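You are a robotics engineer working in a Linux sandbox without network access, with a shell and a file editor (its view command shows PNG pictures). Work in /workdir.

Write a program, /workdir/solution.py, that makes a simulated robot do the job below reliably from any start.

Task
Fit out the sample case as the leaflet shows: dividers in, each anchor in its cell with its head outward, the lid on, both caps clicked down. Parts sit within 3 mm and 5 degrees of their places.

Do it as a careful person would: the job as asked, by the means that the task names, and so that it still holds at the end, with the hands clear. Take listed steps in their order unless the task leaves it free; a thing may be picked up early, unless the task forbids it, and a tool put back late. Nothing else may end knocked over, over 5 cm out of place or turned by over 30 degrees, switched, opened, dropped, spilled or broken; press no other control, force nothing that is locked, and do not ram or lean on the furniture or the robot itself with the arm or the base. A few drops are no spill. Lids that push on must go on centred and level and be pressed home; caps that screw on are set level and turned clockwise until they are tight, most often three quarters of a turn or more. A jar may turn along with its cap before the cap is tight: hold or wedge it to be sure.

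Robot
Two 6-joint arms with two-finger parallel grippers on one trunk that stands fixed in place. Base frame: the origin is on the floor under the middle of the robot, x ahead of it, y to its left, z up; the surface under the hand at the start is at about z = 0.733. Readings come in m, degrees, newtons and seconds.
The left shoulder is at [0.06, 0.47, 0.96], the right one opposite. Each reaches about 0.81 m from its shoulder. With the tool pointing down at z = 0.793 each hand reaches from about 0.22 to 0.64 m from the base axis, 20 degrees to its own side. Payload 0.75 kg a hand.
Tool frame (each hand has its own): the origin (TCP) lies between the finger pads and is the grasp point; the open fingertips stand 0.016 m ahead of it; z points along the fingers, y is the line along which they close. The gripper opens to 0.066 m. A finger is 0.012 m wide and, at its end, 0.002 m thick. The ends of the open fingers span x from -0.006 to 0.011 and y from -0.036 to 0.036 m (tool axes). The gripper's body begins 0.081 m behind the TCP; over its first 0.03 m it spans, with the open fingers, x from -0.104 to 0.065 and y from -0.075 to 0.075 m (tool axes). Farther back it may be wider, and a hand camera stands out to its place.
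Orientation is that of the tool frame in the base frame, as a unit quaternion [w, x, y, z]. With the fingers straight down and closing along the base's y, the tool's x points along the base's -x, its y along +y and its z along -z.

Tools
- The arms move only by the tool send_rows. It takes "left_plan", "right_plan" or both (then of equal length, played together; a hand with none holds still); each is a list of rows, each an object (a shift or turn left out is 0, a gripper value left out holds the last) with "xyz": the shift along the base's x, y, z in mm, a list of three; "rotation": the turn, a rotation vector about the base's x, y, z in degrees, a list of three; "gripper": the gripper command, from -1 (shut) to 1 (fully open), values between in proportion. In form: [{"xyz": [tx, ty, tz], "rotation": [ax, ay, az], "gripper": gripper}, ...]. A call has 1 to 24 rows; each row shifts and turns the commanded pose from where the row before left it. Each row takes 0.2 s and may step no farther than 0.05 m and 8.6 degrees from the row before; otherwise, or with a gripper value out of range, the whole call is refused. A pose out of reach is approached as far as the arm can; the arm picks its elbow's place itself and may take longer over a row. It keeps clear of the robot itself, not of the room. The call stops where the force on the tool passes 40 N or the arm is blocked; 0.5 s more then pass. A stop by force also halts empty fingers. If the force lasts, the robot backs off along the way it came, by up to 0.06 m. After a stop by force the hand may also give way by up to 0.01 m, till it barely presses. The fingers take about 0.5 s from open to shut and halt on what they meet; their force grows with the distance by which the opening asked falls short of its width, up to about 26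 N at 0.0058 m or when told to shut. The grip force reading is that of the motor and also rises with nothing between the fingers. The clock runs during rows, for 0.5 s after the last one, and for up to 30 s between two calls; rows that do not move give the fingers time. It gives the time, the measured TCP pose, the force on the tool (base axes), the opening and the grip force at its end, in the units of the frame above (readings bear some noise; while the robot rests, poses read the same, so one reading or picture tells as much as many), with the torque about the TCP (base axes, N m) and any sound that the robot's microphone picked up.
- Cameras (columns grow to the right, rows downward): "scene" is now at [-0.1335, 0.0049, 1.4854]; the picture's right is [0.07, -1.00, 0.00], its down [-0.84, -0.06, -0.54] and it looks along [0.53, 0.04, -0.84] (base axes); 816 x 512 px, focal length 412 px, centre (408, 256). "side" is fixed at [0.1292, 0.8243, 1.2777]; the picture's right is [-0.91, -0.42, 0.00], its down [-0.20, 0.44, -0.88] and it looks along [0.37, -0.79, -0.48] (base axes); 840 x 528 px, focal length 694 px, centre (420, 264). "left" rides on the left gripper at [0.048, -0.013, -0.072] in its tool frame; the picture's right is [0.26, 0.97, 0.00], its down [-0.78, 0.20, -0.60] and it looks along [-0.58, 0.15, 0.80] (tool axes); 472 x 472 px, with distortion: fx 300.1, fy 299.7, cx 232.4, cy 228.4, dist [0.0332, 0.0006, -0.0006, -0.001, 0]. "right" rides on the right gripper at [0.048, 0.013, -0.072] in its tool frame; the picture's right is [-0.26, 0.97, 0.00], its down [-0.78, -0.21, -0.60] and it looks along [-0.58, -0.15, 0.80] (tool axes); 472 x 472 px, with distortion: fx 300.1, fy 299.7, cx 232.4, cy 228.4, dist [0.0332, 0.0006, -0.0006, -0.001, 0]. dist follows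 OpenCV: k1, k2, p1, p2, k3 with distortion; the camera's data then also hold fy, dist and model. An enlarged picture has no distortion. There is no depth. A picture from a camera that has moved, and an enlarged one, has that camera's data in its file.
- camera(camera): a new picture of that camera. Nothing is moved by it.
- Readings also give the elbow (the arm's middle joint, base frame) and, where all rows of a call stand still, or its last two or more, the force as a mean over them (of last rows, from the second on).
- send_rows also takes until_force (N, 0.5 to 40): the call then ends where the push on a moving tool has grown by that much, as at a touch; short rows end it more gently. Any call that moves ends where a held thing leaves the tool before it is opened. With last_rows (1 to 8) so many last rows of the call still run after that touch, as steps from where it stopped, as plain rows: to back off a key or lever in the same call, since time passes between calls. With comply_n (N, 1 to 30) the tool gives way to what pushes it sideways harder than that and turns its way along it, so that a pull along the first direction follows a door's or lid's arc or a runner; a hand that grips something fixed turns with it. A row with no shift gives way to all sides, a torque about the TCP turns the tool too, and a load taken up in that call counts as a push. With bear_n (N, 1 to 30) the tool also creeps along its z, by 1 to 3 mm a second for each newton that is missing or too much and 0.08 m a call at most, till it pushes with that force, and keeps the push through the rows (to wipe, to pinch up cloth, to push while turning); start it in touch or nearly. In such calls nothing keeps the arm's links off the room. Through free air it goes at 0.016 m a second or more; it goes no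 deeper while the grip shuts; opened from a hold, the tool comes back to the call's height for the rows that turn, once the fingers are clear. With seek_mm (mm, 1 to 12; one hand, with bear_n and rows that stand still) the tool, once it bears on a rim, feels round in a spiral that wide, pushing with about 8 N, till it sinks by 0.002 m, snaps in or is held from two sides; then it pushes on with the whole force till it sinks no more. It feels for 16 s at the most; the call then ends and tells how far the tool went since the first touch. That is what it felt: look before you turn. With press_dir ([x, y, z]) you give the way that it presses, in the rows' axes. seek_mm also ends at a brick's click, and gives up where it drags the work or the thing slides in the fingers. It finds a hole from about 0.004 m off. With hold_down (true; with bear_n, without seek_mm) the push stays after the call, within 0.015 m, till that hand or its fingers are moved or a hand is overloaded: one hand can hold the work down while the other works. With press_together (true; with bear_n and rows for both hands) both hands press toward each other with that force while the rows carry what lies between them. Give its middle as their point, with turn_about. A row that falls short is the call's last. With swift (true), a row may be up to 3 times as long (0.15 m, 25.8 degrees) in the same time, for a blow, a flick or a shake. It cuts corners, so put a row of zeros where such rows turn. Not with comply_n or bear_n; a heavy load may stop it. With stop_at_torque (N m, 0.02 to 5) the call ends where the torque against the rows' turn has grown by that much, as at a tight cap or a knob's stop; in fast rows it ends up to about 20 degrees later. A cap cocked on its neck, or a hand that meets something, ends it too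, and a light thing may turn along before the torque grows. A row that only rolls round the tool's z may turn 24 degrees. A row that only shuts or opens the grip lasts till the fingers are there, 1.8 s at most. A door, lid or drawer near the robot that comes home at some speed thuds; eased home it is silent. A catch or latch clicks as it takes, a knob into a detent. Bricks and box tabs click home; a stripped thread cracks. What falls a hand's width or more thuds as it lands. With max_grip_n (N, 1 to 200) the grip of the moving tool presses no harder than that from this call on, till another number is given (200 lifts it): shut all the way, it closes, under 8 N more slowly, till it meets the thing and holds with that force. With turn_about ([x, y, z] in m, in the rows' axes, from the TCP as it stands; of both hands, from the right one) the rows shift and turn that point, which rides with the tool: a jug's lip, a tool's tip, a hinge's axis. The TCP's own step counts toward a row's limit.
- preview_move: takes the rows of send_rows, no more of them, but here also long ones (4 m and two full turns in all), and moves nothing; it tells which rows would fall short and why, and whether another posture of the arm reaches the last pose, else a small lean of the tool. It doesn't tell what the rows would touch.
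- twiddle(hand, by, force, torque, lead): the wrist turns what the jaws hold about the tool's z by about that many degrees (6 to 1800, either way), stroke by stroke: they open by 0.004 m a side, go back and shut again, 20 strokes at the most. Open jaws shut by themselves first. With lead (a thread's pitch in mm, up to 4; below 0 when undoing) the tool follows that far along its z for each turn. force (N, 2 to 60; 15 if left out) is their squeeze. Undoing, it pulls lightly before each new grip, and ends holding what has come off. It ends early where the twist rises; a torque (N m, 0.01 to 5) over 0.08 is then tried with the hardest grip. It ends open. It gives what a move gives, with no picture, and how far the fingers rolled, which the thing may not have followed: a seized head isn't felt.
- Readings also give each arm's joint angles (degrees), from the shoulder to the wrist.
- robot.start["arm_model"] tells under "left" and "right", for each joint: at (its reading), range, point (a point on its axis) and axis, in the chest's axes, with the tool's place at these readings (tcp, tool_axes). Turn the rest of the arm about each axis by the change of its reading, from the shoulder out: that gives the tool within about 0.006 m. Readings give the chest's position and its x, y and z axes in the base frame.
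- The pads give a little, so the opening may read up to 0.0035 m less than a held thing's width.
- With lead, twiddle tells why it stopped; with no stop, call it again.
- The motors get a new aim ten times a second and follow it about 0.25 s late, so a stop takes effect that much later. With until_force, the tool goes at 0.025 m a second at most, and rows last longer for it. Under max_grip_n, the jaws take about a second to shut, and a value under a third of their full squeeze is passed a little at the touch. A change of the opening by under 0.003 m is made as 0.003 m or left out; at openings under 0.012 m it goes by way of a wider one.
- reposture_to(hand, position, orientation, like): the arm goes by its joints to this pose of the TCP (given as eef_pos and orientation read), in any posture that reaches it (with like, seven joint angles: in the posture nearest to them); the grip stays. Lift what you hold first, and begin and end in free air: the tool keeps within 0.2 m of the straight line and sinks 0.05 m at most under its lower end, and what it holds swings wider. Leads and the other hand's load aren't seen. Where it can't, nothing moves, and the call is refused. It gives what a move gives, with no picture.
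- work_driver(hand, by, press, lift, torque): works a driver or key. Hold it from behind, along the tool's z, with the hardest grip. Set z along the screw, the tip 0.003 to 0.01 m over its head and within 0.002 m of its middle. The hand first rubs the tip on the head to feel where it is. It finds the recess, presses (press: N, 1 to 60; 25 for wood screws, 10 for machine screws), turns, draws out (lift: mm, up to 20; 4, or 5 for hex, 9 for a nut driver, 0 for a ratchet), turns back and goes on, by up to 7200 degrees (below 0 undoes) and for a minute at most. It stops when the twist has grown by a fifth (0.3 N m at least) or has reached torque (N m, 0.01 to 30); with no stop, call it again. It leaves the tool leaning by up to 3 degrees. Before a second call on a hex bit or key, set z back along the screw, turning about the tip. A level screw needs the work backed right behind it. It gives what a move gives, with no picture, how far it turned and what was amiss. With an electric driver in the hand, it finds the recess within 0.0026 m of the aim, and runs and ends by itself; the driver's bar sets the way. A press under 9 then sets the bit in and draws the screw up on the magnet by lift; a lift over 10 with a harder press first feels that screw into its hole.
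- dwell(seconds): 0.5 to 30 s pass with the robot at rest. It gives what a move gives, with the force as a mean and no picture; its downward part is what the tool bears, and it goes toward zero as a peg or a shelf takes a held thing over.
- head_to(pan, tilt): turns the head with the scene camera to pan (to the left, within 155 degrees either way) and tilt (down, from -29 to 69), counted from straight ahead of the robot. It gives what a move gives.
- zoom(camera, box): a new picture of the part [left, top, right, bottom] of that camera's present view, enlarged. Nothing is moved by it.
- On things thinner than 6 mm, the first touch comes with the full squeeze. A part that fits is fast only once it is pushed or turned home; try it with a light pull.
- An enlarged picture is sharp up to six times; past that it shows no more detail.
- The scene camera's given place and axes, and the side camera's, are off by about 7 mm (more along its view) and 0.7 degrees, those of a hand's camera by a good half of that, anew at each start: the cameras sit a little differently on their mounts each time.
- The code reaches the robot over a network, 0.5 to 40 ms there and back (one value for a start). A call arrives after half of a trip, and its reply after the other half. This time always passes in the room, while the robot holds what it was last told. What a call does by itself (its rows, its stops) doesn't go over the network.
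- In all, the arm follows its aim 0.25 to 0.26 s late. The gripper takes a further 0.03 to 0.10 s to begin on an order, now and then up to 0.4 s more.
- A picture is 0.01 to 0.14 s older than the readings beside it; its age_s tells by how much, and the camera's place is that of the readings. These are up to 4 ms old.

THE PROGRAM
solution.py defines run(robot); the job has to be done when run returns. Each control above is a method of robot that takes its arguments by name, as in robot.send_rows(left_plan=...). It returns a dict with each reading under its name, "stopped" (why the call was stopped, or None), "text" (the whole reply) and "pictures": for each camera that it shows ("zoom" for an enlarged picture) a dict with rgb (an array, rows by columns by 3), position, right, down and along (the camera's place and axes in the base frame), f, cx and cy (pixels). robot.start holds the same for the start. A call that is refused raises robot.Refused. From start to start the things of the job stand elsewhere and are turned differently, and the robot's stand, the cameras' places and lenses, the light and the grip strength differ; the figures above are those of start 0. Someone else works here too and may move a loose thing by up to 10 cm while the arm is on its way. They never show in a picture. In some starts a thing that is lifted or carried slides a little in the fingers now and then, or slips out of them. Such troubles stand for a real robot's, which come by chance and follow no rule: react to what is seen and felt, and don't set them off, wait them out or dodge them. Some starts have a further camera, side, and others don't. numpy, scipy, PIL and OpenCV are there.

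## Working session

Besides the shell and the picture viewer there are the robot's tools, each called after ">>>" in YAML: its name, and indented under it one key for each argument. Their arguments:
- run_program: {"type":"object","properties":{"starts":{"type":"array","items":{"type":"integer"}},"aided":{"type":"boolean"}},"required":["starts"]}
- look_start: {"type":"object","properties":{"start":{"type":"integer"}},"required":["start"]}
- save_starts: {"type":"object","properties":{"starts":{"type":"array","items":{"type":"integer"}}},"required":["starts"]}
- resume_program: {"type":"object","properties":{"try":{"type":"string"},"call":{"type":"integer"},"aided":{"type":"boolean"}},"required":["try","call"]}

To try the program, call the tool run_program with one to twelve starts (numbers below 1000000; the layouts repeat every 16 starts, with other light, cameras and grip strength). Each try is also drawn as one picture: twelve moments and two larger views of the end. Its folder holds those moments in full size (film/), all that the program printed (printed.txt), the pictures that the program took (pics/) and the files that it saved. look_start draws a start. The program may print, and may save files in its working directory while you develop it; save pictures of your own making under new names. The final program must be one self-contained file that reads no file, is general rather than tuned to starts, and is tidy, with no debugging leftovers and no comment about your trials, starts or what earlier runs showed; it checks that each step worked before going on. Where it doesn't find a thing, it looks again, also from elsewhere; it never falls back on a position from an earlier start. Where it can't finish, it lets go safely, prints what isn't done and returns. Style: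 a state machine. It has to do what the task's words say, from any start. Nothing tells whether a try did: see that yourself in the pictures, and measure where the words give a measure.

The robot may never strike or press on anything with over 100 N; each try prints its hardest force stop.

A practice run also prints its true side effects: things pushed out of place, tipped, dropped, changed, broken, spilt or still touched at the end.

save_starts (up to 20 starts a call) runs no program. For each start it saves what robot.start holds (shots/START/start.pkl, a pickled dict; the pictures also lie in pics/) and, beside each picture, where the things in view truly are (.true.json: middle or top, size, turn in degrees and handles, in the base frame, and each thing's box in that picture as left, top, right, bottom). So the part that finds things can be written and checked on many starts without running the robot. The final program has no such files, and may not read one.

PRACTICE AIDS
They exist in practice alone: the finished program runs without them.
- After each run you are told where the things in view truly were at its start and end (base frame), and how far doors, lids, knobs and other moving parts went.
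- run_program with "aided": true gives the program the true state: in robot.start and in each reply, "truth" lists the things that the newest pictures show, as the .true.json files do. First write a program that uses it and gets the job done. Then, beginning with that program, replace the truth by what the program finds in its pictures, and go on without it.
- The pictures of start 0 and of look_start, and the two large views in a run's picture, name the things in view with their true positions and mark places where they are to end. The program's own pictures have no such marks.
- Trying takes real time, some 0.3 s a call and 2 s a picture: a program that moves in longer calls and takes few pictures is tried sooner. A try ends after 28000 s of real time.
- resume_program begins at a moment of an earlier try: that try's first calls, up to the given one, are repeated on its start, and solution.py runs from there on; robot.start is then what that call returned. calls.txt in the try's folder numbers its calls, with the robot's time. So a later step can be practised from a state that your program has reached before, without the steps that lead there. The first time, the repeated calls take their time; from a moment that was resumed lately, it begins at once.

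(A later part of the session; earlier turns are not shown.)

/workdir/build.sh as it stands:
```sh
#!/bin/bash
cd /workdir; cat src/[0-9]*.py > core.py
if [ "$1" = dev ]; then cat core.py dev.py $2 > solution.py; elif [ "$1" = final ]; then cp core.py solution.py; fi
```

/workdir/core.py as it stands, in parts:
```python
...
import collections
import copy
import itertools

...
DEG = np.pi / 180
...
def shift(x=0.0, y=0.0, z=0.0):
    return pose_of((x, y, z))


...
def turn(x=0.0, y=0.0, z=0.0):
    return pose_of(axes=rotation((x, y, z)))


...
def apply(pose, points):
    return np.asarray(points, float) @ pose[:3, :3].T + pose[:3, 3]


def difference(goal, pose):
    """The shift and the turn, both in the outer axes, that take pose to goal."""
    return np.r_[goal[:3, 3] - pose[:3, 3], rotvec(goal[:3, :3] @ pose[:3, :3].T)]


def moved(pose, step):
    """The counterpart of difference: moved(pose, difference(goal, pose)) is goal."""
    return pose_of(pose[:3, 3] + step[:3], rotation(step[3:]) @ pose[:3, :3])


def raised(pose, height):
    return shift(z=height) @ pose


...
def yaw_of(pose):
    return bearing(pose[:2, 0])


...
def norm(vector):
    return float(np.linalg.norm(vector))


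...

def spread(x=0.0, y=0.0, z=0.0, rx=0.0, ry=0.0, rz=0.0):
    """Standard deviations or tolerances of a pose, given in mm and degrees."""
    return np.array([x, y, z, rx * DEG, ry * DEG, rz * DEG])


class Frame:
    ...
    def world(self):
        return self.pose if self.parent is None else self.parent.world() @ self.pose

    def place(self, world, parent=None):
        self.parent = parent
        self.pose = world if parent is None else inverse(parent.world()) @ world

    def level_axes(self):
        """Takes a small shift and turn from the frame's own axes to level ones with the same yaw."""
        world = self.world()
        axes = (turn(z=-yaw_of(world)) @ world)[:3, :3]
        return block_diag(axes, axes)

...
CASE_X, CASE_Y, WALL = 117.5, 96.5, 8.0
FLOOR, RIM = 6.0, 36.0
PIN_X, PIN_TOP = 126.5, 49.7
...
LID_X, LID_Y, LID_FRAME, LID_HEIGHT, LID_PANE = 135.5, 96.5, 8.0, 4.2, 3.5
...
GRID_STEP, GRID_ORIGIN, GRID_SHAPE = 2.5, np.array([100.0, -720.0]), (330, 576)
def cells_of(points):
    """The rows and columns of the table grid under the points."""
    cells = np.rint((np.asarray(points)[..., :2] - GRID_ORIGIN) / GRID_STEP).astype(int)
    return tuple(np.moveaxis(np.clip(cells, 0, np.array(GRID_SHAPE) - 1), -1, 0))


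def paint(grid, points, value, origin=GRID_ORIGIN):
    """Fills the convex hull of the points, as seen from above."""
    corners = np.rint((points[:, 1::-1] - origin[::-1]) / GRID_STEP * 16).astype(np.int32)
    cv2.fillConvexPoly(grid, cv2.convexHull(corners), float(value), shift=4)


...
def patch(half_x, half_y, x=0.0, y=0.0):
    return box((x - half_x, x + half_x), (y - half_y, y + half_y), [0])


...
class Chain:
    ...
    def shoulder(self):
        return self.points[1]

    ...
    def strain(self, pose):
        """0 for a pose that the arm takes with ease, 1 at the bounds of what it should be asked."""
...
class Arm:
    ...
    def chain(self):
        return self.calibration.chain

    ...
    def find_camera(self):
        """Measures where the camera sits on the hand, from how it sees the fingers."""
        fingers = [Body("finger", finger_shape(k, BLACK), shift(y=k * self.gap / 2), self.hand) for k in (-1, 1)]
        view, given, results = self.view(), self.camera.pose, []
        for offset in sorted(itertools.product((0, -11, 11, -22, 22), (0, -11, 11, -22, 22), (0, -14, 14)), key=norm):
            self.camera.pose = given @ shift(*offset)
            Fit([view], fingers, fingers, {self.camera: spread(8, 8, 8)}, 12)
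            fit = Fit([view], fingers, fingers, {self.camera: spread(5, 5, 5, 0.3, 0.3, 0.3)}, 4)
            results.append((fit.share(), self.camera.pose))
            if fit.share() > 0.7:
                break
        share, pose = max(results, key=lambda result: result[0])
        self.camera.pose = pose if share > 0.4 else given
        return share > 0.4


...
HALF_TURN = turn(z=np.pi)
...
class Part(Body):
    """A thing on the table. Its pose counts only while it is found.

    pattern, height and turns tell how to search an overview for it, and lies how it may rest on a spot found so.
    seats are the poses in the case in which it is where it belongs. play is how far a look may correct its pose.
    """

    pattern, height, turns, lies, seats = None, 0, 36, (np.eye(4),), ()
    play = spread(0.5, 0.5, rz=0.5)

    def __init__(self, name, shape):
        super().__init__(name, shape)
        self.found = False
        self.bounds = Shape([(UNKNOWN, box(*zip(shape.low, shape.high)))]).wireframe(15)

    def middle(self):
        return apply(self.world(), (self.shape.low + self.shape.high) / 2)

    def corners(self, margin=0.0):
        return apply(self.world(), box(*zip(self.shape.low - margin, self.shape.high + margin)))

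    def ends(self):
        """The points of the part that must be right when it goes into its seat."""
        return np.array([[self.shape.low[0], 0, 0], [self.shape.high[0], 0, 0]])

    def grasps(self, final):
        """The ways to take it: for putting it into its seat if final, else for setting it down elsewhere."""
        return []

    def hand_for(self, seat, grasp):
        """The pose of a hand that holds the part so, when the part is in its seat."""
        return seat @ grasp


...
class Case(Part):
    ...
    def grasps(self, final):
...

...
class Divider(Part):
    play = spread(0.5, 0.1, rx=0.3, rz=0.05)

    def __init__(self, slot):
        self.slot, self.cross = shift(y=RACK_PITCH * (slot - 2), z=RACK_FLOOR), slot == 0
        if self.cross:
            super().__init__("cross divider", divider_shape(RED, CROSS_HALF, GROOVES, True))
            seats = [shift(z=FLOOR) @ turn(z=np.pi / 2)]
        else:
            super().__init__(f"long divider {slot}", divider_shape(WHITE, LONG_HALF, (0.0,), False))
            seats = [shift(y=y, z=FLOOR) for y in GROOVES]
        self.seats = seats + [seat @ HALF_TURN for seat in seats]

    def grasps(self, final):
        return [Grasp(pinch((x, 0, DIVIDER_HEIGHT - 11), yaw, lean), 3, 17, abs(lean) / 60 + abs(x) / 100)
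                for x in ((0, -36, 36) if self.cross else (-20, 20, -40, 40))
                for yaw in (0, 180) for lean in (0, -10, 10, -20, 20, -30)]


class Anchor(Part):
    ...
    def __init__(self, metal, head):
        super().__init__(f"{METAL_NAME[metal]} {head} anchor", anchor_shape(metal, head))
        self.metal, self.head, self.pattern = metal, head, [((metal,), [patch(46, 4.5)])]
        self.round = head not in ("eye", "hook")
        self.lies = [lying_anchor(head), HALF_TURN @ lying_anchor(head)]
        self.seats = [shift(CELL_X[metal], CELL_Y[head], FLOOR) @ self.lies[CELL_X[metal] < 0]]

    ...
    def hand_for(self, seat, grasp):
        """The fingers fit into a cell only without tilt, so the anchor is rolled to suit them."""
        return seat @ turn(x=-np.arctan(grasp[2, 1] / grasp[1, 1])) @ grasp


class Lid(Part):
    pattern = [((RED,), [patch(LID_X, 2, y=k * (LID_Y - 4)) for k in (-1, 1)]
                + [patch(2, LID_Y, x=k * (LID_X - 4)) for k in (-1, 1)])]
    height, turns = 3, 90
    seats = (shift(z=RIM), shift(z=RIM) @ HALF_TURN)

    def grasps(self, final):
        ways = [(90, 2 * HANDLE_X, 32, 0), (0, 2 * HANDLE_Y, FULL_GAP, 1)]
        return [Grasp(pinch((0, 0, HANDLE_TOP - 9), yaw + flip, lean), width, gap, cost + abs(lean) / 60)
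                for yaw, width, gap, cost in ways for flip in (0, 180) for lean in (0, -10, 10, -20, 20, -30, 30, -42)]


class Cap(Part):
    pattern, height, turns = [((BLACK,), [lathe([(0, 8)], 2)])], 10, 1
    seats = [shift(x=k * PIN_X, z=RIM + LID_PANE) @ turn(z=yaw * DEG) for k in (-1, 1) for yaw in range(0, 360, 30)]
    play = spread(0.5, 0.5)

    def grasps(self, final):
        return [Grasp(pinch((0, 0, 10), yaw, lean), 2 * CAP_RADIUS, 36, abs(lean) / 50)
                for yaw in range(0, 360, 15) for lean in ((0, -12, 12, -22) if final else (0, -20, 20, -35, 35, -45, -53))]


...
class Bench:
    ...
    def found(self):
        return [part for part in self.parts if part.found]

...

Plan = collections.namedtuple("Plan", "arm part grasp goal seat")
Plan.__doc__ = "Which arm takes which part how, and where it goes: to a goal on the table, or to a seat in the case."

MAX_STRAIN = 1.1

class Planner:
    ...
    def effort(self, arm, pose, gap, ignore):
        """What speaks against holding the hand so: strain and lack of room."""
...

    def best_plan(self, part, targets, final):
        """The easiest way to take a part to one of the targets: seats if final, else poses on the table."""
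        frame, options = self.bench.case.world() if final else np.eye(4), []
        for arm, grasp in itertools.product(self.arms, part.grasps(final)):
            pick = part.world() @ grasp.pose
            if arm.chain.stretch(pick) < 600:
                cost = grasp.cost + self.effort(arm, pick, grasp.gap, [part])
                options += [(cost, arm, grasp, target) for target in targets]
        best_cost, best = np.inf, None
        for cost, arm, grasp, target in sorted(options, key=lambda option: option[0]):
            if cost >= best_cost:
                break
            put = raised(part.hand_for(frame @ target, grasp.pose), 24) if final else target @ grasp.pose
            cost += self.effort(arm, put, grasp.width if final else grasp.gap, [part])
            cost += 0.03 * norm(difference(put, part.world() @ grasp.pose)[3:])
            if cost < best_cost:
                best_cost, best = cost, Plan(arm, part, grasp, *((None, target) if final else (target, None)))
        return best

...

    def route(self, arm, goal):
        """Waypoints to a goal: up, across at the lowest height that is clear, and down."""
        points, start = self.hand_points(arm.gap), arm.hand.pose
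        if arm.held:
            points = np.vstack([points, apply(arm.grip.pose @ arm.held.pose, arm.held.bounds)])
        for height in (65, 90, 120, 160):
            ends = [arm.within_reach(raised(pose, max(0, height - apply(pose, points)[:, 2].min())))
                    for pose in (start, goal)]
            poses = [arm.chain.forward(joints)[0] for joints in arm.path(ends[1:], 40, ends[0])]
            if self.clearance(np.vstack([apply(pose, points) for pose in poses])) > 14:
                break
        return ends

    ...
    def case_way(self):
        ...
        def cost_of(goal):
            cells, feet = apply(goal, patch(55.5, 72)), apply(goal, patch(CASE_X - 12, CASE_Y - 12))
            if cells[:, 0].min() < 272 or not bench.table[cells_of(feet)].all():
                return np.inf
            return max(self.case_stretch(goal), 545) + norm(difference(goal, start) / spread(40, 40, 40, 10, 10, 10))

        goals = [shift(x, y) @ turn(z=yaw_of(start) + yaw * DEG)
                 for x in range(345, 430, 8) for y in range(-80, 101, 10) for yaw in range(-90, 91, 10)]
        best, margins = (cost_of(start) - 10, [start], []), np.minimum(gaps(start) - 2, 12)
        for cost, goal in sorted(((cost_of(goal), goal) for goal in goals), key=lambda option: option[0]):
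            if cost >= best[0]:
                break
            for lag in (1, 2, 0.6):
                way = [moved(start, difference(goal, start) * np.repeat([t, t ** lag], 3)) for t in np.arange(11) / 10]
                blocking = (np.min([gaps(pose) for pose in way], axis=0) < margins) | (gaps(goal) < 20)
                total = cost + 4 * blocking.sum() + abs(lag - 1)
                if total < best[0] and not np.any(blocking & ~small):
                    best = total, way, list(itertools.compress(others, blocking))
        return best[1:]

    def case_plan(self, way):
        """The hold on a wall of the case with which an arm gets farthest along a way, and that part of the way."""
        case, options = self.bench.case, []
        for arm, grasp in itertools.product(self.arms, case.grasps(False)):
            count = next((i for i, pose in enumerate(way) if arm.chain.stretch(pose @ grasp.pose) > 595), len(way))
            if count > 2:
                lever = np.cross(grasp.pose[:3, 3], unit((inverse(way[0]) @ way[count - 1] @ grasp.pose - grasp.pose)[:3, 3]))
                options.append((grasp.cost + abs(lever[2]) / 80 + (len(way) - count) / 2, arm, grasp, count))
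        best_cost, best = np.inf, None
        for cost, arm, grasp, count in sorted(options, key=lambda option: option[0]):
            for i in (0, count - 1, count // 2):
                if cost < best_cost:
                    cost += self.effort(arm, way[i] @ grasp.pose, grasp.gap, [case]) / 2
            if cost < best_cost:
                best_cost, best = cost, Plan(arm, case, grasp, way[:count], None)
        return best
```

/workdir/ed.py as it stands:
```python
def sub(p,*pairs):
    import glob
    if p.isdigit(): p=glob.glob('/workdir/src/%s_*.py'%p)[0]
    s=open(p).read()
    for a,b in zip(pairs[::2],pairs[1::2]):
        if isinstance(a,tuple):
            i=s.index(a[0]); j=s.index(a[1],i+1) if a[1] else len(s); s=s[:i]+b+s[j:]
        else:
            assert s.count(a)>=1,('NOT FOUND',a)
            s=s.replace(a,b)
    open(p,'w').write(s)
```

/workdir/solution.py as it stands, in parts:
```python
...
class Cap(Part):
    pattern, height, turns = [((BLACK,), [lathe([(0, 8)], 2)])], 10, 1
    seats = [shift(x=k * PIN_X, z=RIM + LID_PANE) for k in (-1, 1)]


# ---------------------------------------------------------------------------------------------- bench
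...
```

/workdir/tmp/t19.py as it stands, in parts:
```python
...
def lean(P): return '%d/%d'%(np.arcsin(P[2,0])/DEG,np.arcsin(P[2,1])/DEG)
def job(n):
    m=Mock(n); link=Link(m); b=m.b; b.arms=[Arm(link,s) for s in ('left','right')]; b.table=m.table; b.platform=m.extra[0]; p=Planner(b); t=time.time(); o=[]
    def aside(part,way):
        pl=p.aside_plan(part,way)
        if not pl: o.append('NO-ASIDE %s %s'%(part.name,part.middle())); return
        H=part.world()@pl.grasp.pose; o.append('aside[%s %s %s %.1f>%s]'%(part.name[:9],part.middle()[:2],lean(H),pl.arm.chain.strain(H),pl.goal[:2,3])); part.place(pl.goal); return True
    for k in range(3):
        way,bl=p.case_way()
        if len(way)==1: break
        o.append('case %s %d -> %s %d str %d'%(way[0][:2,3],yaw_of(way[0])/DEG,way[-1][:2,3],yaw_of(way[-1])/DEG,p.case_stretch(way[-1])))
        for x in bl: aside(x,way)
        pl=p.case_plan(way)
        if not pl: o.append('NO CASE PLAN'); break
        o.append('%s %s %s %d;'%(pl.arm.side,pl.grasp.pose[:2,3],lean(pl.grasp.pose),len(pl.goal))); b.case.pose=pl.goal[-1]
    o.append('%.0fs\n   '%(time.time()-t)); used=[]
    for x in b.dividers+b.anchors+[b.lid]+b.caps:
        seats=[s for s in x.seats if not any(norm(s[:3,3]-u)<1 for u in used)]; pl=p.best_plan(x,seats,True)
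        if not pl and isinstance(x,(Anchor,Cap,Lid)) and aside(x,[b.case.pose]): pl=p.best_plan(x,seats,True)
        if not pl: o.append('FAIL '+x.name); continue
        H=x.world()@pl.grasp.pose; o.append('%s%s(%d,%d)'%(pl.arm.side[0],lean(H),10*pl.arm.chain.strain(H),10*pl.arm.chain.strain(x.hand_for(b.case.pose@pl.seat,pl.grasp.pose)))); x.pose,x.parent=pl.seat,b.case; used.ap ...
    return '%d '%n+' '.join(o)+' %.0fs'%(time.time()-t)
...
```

```bash
cd /workdir && python3 - <<'E'
from ed import sub
sub('85',("    def best_plan","    def route"),'''    def plans(self, part, targets, final):
        """Yields the ways to take a part to targets, given as (handicap, pose), the easiest first.

        The poses are seats in the case if final, else they are counted from the table.
        """
        picks = [(grasp.cost + self.effort(arm, part.world() @ grasp.pose, grasp.gap, [part]), arm, grasp)
                 for arm, grasp in itertools.product(self.arms, part.grasps(final))]
        picks = sorted((pick for pick in picks if pick[0] < np.inf), key=first)[:None if final else 10]
        options = sorted(((cost + handicap, arm, grasp, target) for cost, arm, grasp in picks
                          for handicap, target in targets), key=first)
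        ready = []
        for cost, arm, grasp, target in options:
            while ready and ready[0][0] <= cost:
                yield ready.pop(0)[1]
            if final:
                put = raised(part.hand_for(self.bench.case.world() @ target, grasp.pose), 24)
            else:
                put = part.hand_for(target, grasp.pose)
            cost += self.effort(arm, put, grasp.width if final else grasp.gap, [part])
            cost += 0.03 * norm(difference(put, part.world() @ grasp.pose)[3:])
            if cost < np.inf:
                ready = sorted(ready + [(cost, Plan(arm, part, grasp, target, final))], key=first)
        yield from (plan for _, plan in ready)

    def seat_plan(self, part, seats):
        return next(self.plans(part, [(0, seat) for seat in seats], True), None)

    def free_places(self, part, case_poses):
        """Poses on the table, with handicaps, in which a part is easy to take and clear of the case in all its poses."""
        taken = np.float32(~self.bench.table)
        taken[:cells_of([225, 0])[0]] = 1
        for other in self.bench.found():
            if other is not part:
                paint(taken, other.corners(12 if other.shape.high[2] > 25 else 0), 1)
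        for pose in case_poses:
            paint(taken, apply(pose, patch(PIN_X + 20, CASE_Y + 20)), 1)
        room = cv2.distanceTransform(np.uint8(taken == 0), cv2.DIST_L2, 5) * GRID_STEP
        spots = np.array(list(itertools.product(range(260, 620, 10), range(-600, 601, 10))), float)
        stretch = np.min([np.linalg.norm(spots - arm.chain.shoulder[:2], axis=1) for arm in self.arms], axis=0)
        way = np.linalg.norm(spots - part.middle()[:2], axis=1)
        places = []
        for yaw in np.arange(-180, 180, 30) * DEG:
            lie = turn(z=yaw_of(part.world()) + yaw) @ part.lies[0]
            line = apply(lie, np.linspace(*part.ends(), 7))[:, :2]
            free = np.minimum(room[cells_of(spots[:, None] + line)].min(axis=1) + 10, room[cells_of(spots)])
            cost = way / 500 + np.maximum(0, 50 - free) / 15 + np.maximum(0, stretch - 490) / 60
            cost[(free < 30) | (stretch > 600) | (stretch < 240)] = np.inf
            for _ in range(12):
                if cost.min() < np.inf:
                    places.append((cost.min(), shift(*spots[cost.argmin()]) @ lie))
                    cost[np.linalg.norm(spots - spots[cost.argmin()], axis=1) < 70] = np.inf
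        return places

    def aside_plan(self, part, seats, case_poses):
        """A way to set a part down so that it can go on to one of its seats once the case is in its last pose."""
        case, lid = self.bench.case, self.bench.lid
        places = self.free_places(part, case_poses)
        if isinstance(part, Cap) and lid.parent is case:
            places += [(1, lid.world() @ shift(x, y, LID_PANE) @ turn(z=yaw * DEG))
                       for x in (-40, 40) for y in (-50, 50) for yaw in range(0, 360, 30)]
        fallback, dead_ends = None, []
        for plan in self.plans(part, places, False):
            if all(norm(difference(plan.target, other) / spread(150, 150, 30, 40, 40, 40)) > 1 for other in dead_ends):
                with part.imagined_at(plan.target), case.imagined_at(case_poses[-1]):
                    if self.seat_plan(part, seats):
                        return plan
                fallback = fallback or plan
                dead_ends += [plan.target @ symmetry for symmetry in part.symmetries]
        return fallback

''',
'''"arm part grasp goal seat")
Plan.__doc__ = "Which arm takes which part how, and where it goes: to a goal on the table, or to a seat in the case."
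''','''"arm part grasp target final")
Plan.__doc__ = "Which arm takes which part how, and its target: a seat in the case if final, else a pose on the table."
''',"key=lambda option: option[0]","key=first","way[:count], None)","way[:count], False)","patch(CASE_X - 12, CASE_Y - 12)","patch(CASE_X - 30, CASE_Y - 35)","MAX_STRAIN = 1.1","MAX_STRAIN = 1.13",
"""            for lag in (1, 2, 0.6):
                way = [moved(start, difference(goal, start) * np.repeat([t, t ** lag], 3)) for t in np.arange(11) / 10]
""","""            for lag, swerve in ((1, 0), (2, 0), (0.6, 0), (1, -40), (1, 40)):
                way = [shift(y=swerve * np.sin(t * np.pi))
                       @ moved(start, difference(goal, start) * np.repeat([t, t ** lag], 3)) for t in np.arange(11) / 10]
""","abs(lag - 1)","abs(lag - 1) + abs(swerve) / 10")
sub('10',"import copy\n","import contextlib\nimport copy\n","def spread(",'''def first(entry):
    return entry[0]


def spread(''',"    def level_axes",'''    @contextlib.contextmanager
    def imagined_at(self, world):
        pose, parent = self.pose, self.parent
        self.place(world)
        yield
        self.pose, self.parent = pose, parent

    def level_axes''')
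sub('60',"key=lambda result: result[0]","key=first"); sub('80',"key=lambda result: result[0]","key=first")
sub('70',"    play = spread(0.5, 0.5, rz=0.5)\n","    play, symmetries = spread(0.5, 0.5, rz=0.5), [np.eye(4)]\n",
'''    seats = [shift(x=k * PIN_X, z=RIM + LID_PANE) @ turn(z=yaw * DEG) for k in (-1, 1) for yaw in range(0, 360, 30)]
    play = spread(0.5, 0.5)
''','''    seats = [shift(x=k * PIN_X, z=RIM + LID_PANE) for k in (-1, 1)]
    play, symmetries = spread(0.5, 0.5), [turn(z=yaw * DEG) for yaw in range(0, 360, 30)]
''',"range(0, 360, 15) for lean in ((0, -12, 12, -22)","range(0, 360, 15) for lean in ((0, -12, 12, -24)",
"    seats = (shift(z=RIM), shift(z=RIM) @ HALF_TURN)\n","    seats, symmetries = [shift(z=RIM)], [np.eye(4), HALF_TURN]\n",
"    play = spread(0.5, 0.1, rx=0.3, rz=0.05)\n","    play, symmetries = spread(0.5, 0.1, rx=0.3, rz=0.05), [np.eye(4), HALF_TURN]\n",
"            seats = [","            self.seats = [","        self.seats = seats + [seat @ HALF_TURN for seat in seats]\n","",
'''        """The fingers fit into a cell only without tilt, so the anchor is rolled to suit them."""
        return seat @ turn(x=-np.arctan(grasp[2, 1] / grasp[1, 1])) @ grasp''','''        """A round anchor is rolled so that the hand has no tilt."""
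        return seat @ turn(x=-np.arctan(grasp[2, 1] / grasp[1, 1]) if self.round else 0) @ grasp''')
sub('85',"[(0, seat) for seat in seats]","[(0, seat @ symmetry) for seat in seats for symmetry in part.symmetries]")
sub('tmp/t19.py',"def aside(part,way):\n        pl=p.aside_plan(part,way)","def aside(part,way,seats=None):\n        if seats is None:\n            seats=part.seats\n            if isinstance(part,Cap): k=1 if part.middle()[1]>=max(c.middle()[1] for c in b.caps) else -1; seats=[max(seats,key=lambda s:k*(way[-1]@s)[1,3])]\n        pl=p.aside_plan(part,seats,way)","pl.goal","pl.target","pl.seat","pl.target","p.best_plan(x,seats,True)","p.seat_plan(x,seats)","aside(x,[b.case.pose])","aside(x,[b.case.pose],seats)",
"H=x.world()@pl.grasp.pose; o.append('%s%s(%d,%d)'%(pl.arm.side[0],lean(H),10*pl.arm.chain.strain(H),10*pl.arm.chain.strain(x.hand_for(b.case.pose@pl.target,pl.grasp.pose))));","H=x.world()@pl.grasp.pose; s1,s2=10*pl.arm.chain.strain(H),10*pl.arm.chain.strain(x.hand_for(b.case.pose@pl.target,pl.grasp.pose)); o+=['%s:%s(%d,%d)'%(x.name[:9],lean(H),s1,s2)]*int(max(s1,s2)>8 or H[2,2]>-.85);",
"o.append('aside[%s %s %s %.1f>%s]'%(part.name[:9],part.middle()[:2],lean(H),pl.arm.chain.strain(H),pl.target[:2,3]))","o.append('aside[%s %s %s %.1f>%s]'%(part.name[:9],part.middle()[:2],lean(H),pl.arm.chain.strain(H),pl.target[:2,3]) if len(way)==1 else '+')")
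E
./build.sh; export OMP_NUM_THREADS=1; python3 tmp/t19.py "range(16)" 2>&1 | tail -32
```

```text
0 case [491 -75] -92 -> [353  20] -82 str 571 + + + + + right [114  69] -12/0 11; 4s
    NO-ASIDE gold dome anchor [708 198  10] FAIL gold dome anchor silver ey:13/0(0,8) silver st:-3/-35(7,8) NO-ASIDE second cap [631  25   9] FAIL second cap 7s
1 case [556  63] -90 -> [345  30] -90 str 567 + + + left [-114  -61] 0/0 11; 3s
    cross div:0/0(0,9) 6s
2 case [ 574 -131] 11 -> [377  30] 91 str 586 + + + + right [-114   43] 0/0 11; 3s
    cross div:0/0(0,8) NO-ASIDE gold countersunk anchor [712 140  10] FAIL gold countersunk anchor aside[silver ho [606 124] 15/-27 0.5>[540 380]] silver st:-22/35(11,0) 6s
3 case [526 -31] -90 -> [345  30] -90 str 568 + + + left [-114  -71] 0/0 11; 4s
    cross div:0/0(0,9) 7s
4 case [560 -30] 99 -> [385  30] 89 str 593 + + + + left [77 92] -12/0 11; 4s
    cross div:0/0(0,9) NO-ASIDE gold dome anchor [755 363  10] FAIL gold dome anchor gold coun:26/14(1,9) aside[silver ho [602 201] 4/-14 0.5>[510 280]] silver st:15/-35(8,0) lid:-41/0(9,0) 7s
5 case [500   8] -89 -> [345  30] -89 str 566 + + + + left [-114  -71] 0/0 11; 5s
    cross div:0/0(0,9) 8s
6 case [486  87] -74 -> [353  30] -84 str 571 + + left [-24  92] -38/0 11; 4s
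    aside[gold eye  [244 415] 4/-14 0.0>[330 560]] 8s
7 case [550   0] 84 -> [353  20] 94 str 574 + + + + right [-21  92] -25/0 11; 5s
    8s
8 case [511  41] -102 -> [353  20] -82 str 571 + + right [ 60 -92] 25/0 11; 3s
    cross div:0/0(0,8) silver ey:13/0(0,8) second ca:-24/0(0,8) 7s
9 case [465  15] -87 -> [353  30] -87 str 568 + + + right [-10 -92] 25/0 11; 4s
    long divi:0/0(0,8) silver do:-3/0(1,9) silver st:-5/14(6,10) aside[first cap [604  97] 34/0 0.7>[480 230]] 8s
10 case [486   1] -97 -> [353  30] -87 str 569 + + right [ 17 -92] -12/0 11; 5s
    gold dome:11/-35(9,1) NO-ASIDE first cap [629 -29   9] FAIL first cap 7s
11 case [544 -30] -90 -> [377  40] -90 str 586 + + + + right [-19 -92] -25/0 11; 3s
    cross div:-20/0(0,9) gold dome:3/-35(9,0) silver ey:13/0(6,10) aside[silver ho [596 175] 16/-14 0.4>[540 370]] silver st:-3/35(8,9) 6s
12 case [455 -34] -92 -> [353  20] -82 str 572 + + + + + right [-10 -92] 25/0 11; 6s
    silver ey:13/0(0,8) 9s
13 case [597  30] -79 -> [377  40] -89 str 586 + + + left [-30 -92] 25/0 11; 3s
    cross div:-19/0(0,8) 7s
14 case [444  20] -93 -> [353  20] -83 str 572 + + right [ 28 -92] 12/0 11; 4s
    silver ey:13/0(0,8) silver st:-3/-35(8,8) NO-ASIDE first cap [615 -18   9] FAIL first cap 6s
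15 case [488  74] 4 -> [353  50] 24 str 588 right [-114  -48] 25/0 11; 2s
    cross div:0/0(0,9) gold coun:-2/0(0,11) silver st:5/0(4,8) silver co:-19/0(0,13) second ca:-23/0(9,0) 5s
```

```bash
cd /workdir && wc -l src/*.py && cat src/10_head.py src/20_models.py
```

```text
  130 src/10_head.py
  210 src/20_models.py
  273 src/30_vision.py
   98 src/40_overview.py
  129 src/50_chain.py
  204 src/60_arm.py
  140 src/70_parts.py
  177 src/80_bench.py
  180 src/85_plans.py
 1541 total
"""Fits out the anchor sample case: dividers, anchors, lid and caps.

Every part has a small solid model. Its outline is fitted to the camera pictures, which gives the poses of
the parts and of the hands in one table-level frame. The soft arms are steered by those poses.
Lengths are in mm; angles are in radians unless a name or docstring says degrees.
"""
import collections
import contextlib
import copy
import itertools

import cv2
import numpy as np
from scipy.linalg import block_diag
from scipy.optimize import linear_sum_assignment
from scipy.spatial import ConvexHull
from scipy.spatial.transform import Rotation

# ---------------------------------------------------------------------------------------------- poses

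DEG = np.pi / 180
UP = np.array([0.0, 0.0, 1.0])


def pose_of(position=(0, 0, 0), axes=None):
    pose = np.eye(4)
    pose[:3, 3] = position
    if axes is not None:
        pose[:3, :3] = axes
    return pose


def shift(x=0.0, y=0.0, z=0.0):
    return pose_of((x, y, z))


def rotation(vector):
    return cv2.Rodrigues(np.array(vector, float))[0]


def turn(x=0.0, y=0.0, z=0.0):
    return pose_of(axes=rotation((x, y, z)))


def rotvec(axes):
    return Rotation.from_matrix(axes[:3, :3]).as_rotvec()


def inverse(pose):
    return pose_of(-pose[:3, :3].T @ pose[:3, 3], pose[:3, :3].T)


def apply(pose, points):
    return np.asarray(points, float) @ pose[:3, :3].T + pose[:3, 3]


def difference(goal, pose):
    """The shift and the turn, both in the outer axes, that take pose to goal."""
    return np.r_[goal[:3, 3] - pose[:3, 3], rotvec(goal[:3, :3] @ pose[:3, :3].T)]


def moved(pose, step):
    """The counterpart of difference: moved(pose, difference(goal, pose)) is goal."""
    return pose_of(pose[:3, 3] + step[:3], rotation(step[3:]) @ pose[:3, :3])


def raised(pose, height):
    return shift(z=height) @ pose


def bearing(vector):
    return np.arctan2(vector[1], vector[0])


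def yaw_of(pose):
    return bearing(pose[:2, 0])


def wrap(angle):
    return (angle + np.pi) % (2 * np.pi) - np.pi


def norm(vector):
    return float(np.linalg.norm(vector))


def unit(vector):
    return np.asarray(vector, float) / max(norm(vector), 1e-12)


def first(entry):
    return entry[0]


def spread(x=0.0, y=0.0, z=0.0, rx=0.0, ry=0.0, rz=0.0):
    """Standard deviations or tolerances of a pose, given in mm and degrees."""
    return np.array([x, y, z, rx * DEG, ry * DEG, rz * DEG])


class Frame:
    """A pose that is counted from a parent frame, or from the table if it has none."""

    def __init__(self, pose=None, parent=None):
        self.pose = np.eye(4) if pose is None else pose
        self.parent = parent

    def world(self):
        return self.pose if self.parent is None else self.parent.world() @ self.pose

    def place(self, world, parent=None):
        self.parent = parent
        self.pose = world if parent is None else inverse(parent.world()) @ world

    @contextlib.contextmanager
    def imagined_at(self, world):
        pose, parent = self.pose, self.parent
        self.place(world)
        yield
        self.pose, self.parent = pose, parent

    def level_axes(self):
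        """Takes a small shift and turn from the frame's own axes to level ones with the same yaw."""
        world = self.world()
        axes = (turn(z=-yaw_of(world)) @ world)[:3, :3]
        return block_diag(axes, axes)

    def lineage(self):
        return [self] + ([] if self.parent is None else self.parent.lineage())


# --------------------------------------------------------------------------------------------- models

TABLE, WOOD, FELT, RED, WHITE, BLACK, GOLD, SILVER, BRASS, RACK, PAPER, UNKNOWN = range(12)

CASE_X, CASE_Y, WALL = 117.5, 96.5, 8.0
FLOOR, RIM = 6.0, 36.0
PIN_X, PIN_TOP = 126.5, 49.7
CROSS_HALF, LONG_HALF, DIVIDER_HEIGHT = 91.0, 112.0, 29.0
GROOVES = (-54.0, -18.0, 18.0, 54.0)
RACK_PITCH, RACK_FLOOR = 26.0, 9.0
LID_X, LID_Y, LID_FRAME, LID_HEIGHT, LID_PANE = 135.5, 96.5, 8.0, 4.2, 3.5
HANDLE_X, HANDLE_Y, HANDLE_TOP = 5.9, 30.0, 22.7
CAP_RADIUS, CAP_HEIGHT = 10.0, 17.7
SLEEVE_RADIUS, WASHER_RADIUS = 7.0, 12.0
FINGERTIP, FULL_GAP = 16.0, 66.0
USUAL_TABLE_HEIGHT = 733.0

# The leaflet's plan, seen from the labelled side: x to the right, y to the back.
CELL_X = {GOLD: -55.5, SILVER: 55.5}
CELL_Y = {"eye": 72.0, "hook": 36.0, "dome": 0.0, "stud": -36.0, "countersunk": -72.0}
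METAL_NAME = {GOLD: "gold", SILVER: "silver"}
WASHER_AT = {"eye": 10.4, "hook": 10.4, "dome": 27.0, "stud": 31.0, "countersunk": 47.0}


class Shape:
    """A union of convex pieces, each given as (colour, corner points)."""

    def __init__(self, pieces):
        points, planes, edges, first_plane, middles = [], [], [], [], []
        for number, (_, corners) in enumerate(pieces):
            hull = ConvexHull(corners)
            _, first, face = np.unique(hull.equations.round(4) + 0.0, axis=0, return_index=True,
                                       return_inverse=True)
            face = face.ravel() + len(planes)
            for here, corner in itertools.product(range(len(face)), range(3)):
                there = hull.neighbors[here, corner]
                if here < there and face[here] != face[there]:
                    ends = np.delete(hull.simplices[here], corner) + len(points)
                    edges.append([*ends, face[here], face[there], number])
            first_plane.append(len(planes))
            planes.extend(hull.equations[first])
            points.extend(corners)
            middles.append(np.mean(corners, axis=0))
        self.points, self.planes, self.edges = np.array(points, float), np.array(planes), np.array(edges)
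        self.first_plane, self.middles = np.array(first_plane), np.array(middles)
        self.colours = np.array([colour for colour, _ in pieces])
        self.pieces = [np.array(corners, float) for _, corners in pieces]
        self.low, self.high = self.points.min(axis=0), self.points.max(axis=0)

    def hit(self, origin, rays):
        """How far along each ray the shape is met (inf if it isn't), and the colour there."""
        depth, colour = np.full(len(rays), np.inf), np.zeros(len(rays), int)
        rays = np.where(np.abs(rays) < 1e-9, 1e-9, rays)
        a, b = (self.low - origin) / rays, (self.high - origin) / rays
        near = np.flatnonzero(np.minimum(a, b).max(axis=1) <= np.maximum(a, b).min(axis=1))
        if len(near):
            rate = (rays[near] @ self.planes[:, :3].T + 1e-12).astype(np.float32)
            reach = -(self.planes[:, :3] @ origin + self.planes[:, 3]).astype(np.float32) / rate
            enter = np.maximum.reduceat(np.where(rate < 0, reach, -np.inf), self.first_plane, axis=1)
            leave = np.minimum.reduceat(np.where(rate > 0, reach, np.inf), self.first_plane, axis=1)
            enter[(enter > leave) | (enter < 1.0)] = np.inf
            depth[near], colour[near] = enter.min(axis=1), self.colours[enter.argmin(axis=1)]
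        return depth, colour

    def distance(self, points, limit):
        """About how near the nearest of the points comes to the shape, if that is under the limit."""
        points = points[np.all((points > self.low - limit) & (points < self.high + limit), axis=1)]
        heights = points @ self.planes[:, :3].T + self.planes[:, 3]
        return np.maximum.reduceat(heights, self.first_plane, axis=1).min(initial=limit)

    def wireframe(self, spacing):
        """Points along the edges."""
        return np.vstack([np.linspace(a, b, int(norm(b - a) / spacing) + 2) for a, b in self.points[self.edges[:, :2]]])


class Body(Frame):
    """A thing with a shape."""

    def __init__(self, name, shape, pose=None, parent=None):
        super().__init__(pose, parent)
        self.name, self.shape = name, shape


def box(xs, ys, zs):
    return np.array(list(itertools.product(xs, ys, zs)), float)


def lathe(profile, axis, sides=20):
    """A solid of revolution about x (axis 0) or z (axis 2), from (height, radius) pairs."""
    angles = np.arange(sides) * 2 * np.pi / sides
    grow = 2 / (1 + np.cos(np.pi / sides)) if sides > 6 else 1.0
    rings = [[h, grow * r * np.cos(a), grow * r * np.sin(a)] for h, r in profile for a in angles]
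    return np.roll(rings, axis, axis=1)


def plate(outline):
    return np.array([[x, y, z] for x, z in outline for y in (-1.5, 1.5)], float)


def case_shape():
    inner_x, inner_y, heights = CASE_X - WALL, CASE_Y - WALL, (FLOOR, RIM)
    pieces = [(WOOD, box((-CASE_X, CASE_X), (-CASE_Y, CASE_Y), (0, FLOOR - 0.1))),
              (FELT, box((-inner_x - 3, inner_x + 3), (-inner_y - 3, inner_y + 3), (1, FLOOR)))]
    stops = (-inner_y - 5,) + GROOVES + (inner_y + 5,)
    for s in (-1, 1):
        pieces += [(WOOD, box((-CASE_X, CASE_X), (s * (inner_y + 3), s * CASE_Y), heights)),
                   (WOOD, box((s * (inner_x + 3), s * CASE_X), (-CASE_Y, CASE_Y), heights)),
                   (WOOD, box((s * CASE_X, s * (PIN_X + 9)), (-12, 12), (0, RIM))),
                   (BRASS, lathe([(RIM, 4), (PIN_TOP - 1.5, 4), (PIN_TOP, 2.5)], 2) + [s * PIN_X, 0, 0])]
        pieces += [(WOOD, box((t * 1.9, t * inner_x), (s * inner_y, s * (inner_y + 3)), heights))
                   for t in (-1, 1)]
        pieces += [(WOOD, box((s * inner_x, s * (inner_x + 3)), (a + 1.9, b - 1.9), heights))
                   for a, b in zip(stops, stops[1:])]
    return Shape(pieces)


def divider_shape(colour, half, slots, slots_up):
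    """A divider along x, with the middle of its lower edge at the origin."""
    top, middle = DIVIDER_HEIGHT, DIVIDER_HEIGHT / 2
    outlines = [[(-half, middle), (-half, 1.5), (1.5 - half, 0), (half - 1.5, 0), (half, 1.5), (half, middle)]]
    stops = (-half - 1.9,) + slots + (half + 1.9,)
    for a, b in zip(stops, stops[1:]):
        a, b = a + 1.9, b - 1.9
        outlines.append([(a, middle), (a, top - 2.5), (a + 1.5, top), (b - 1.5, top), (b, top - 2.5), (b, middle)])
    return Shape([(colour, plate([(x, z if slots_up else top - z) for x, z in outline])) for outline in outlines])


def rack_shape():
    """The rack's slots run along x; the cross divider's slot lies at its -y end."""
    pieces = [(RACK, box((-75, 75), (-64, 64), (0, RACK_FLOOR)))]
    stops = [-66] + [RACK_PITCH * i for i in range(-2, 3)] + [66]
    for x, (a, b) in itertools.product((-60, 60), zip(stops, stops[1:])):
        pieces.append((RACK, box((x - 10, x + 10), (a + 2, b - 2), (RACK_FLOOR, RACK_FLOOR + 9))))
    return Shape(pieces)


def lid_shape():
    pieces = [(BLACK, box((-HANDLE_X, HANDLE_X), (-HANDLE_Y, HANDLE_Y), (LID_PANE, HANDLE_TOP)))]
    for s in (-1, 1):
        pieces.append((RED, box((-LID_X, LID_X), (s * (LID_Y - LID_FRAME), s * LID_Y), (0, LID_HEIGHT))))
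        pieces += [(RED, box((s * (LID_X - LID_FRAME), s * LID_X), (t * 14, t * LID_Y), (0, LID_HEIGHT)))
                   for t in (-1, 1)]
    return Shape(pieces)


def cap_shape():
    return Shape([(BLACK, lathe([(0, CAP_RADIUS), (CAP_HEIGHT - 2.5, CAP_RADIUS), (CAP_HEIGHT, 7)], 2, 32))])


def anchor_shape(metal, head):
    """An anchor along x, with its middle at the origin and its head toward +x."""
    at, tail = WASHER_AT[head], -49.5 if head in ("eye", "hook") else -49.0
    solids = [lathe([(tail, SLEEVE_RADIUS), (tail + 12, 5.5)], 0),
              lathe([(tail + 12, SLEEVE_RADIUS), (at, SLEEVE_RADIUS)], 0)]
    if head == "countersunk":
        solids.append(lathe([(at - 6, SLEEVE_RADIUS), (at, WASHER_RADIUS), (at + 2, WASHER_RADIUS)], 0))
    else:
        solids += [lathe([(at, WASHER_RADIUS), (at + 2.2, WASHER_RADIUS)], 0),
                   lathe([(at + 2.2, 9.0), (at + 10, 9.0)], 0, 12)]
    if head == "stud":
        solids.append(lathe([(41, 4.7), (47.5, 4.7), (49, 3.5)], 0, 12))
    elif head == "dome":
        solids.append(lathe([(37, 8), (41, 8), (44, 7.4), (46.6, 5.7), (48.4, 3.1), (49, 0.8)], 0, 12))
    elif head != "countersunk":
        solids.append(lathe([(20, 3.5), (25, 3.5)], 0, 8))
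        section = lathe([(0, 3.3)], 0, 10) + [0, -10.5, 0]
        angles = np.linspace(-60, 170, 11) if head == "hook" else np.linspace(0, 360, 16)
        rings = [apply(shift(x=34.7) @ turn(z=(a + 90) * DEG), section) for a in angles]
        solids += [np.vstack(pair) for pair in zip(rings, rings[1:])]
    return Shape([(metal, solid) for solid in solids])


def lying_anchor(head):
    """The pose of an anchor that rests on its tail and its washer, over the spot under its middle."""
    slope = (WASHER_RADIUS - SLEEVE_RADIUS) / (WASHER_AT[head] + 49)
    return shift(z=SLEEVE_RADIUS + 49 * slope) @ turn(y=-np.arctan(slope))


def finger_shape(side, colour, margin=0.0):
    """A finger in the tool's axes, with the inner edge of its tip at y = 0."""
    sections = [(-margin, 0.5, 10.4, 0.0, 2.0), (52, -18.3, 20.8, 5.2, 24.6)]
    if margin:
        sections += [(62, -31, 26, 6.0, 31), (80, -31, 26, 7.5, 31)]
    return Shape([(colour, np.vstack([box((x0 - margin, x1 + margin), (side * (y0 - margin), side * (y1 + margin)),
                                          [FINGERTIP - h]) for h, x0, x1, y0, y1 in sections]))])


def palm_shape():
    return Shape([(UNKNOWN, box((-22, 22), (-78, 78), (-95, -66))),
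                  (UNKNOWN, box((-38, 38), (-30, 30), (-225, -90))),
                  (UNKNOWN, box((-118, -30), (-24, 24), (-132, -86))),
                  (UNKNOWN, box((22, 66), (-24, 24), (-115, -69)))])


def forearm_shape():
    """From the wrist, at the origin, along x to the elbow."""
    return Shape([(UNKNOWN, box((-30, 320), (-40, 40), (-35, 35)))])


def platform_shape():
    """The plate on which the arms stand, in the base frame."""
    return Shape([(UNKNOWN, box((-60, 178), (-640, 640), (790, 833)))])


def leaflet_shape():
    """The board leans toward +x. Only its lower part is seen against the table."""
    return Shape([(colour, apply(turn(y=32 * DEG), box((0, 4), (-212, 212), heights)))
                  for colour, heights in ((PAPER, (0, 110)), (UNKNOWN, (110, 304)))])
```

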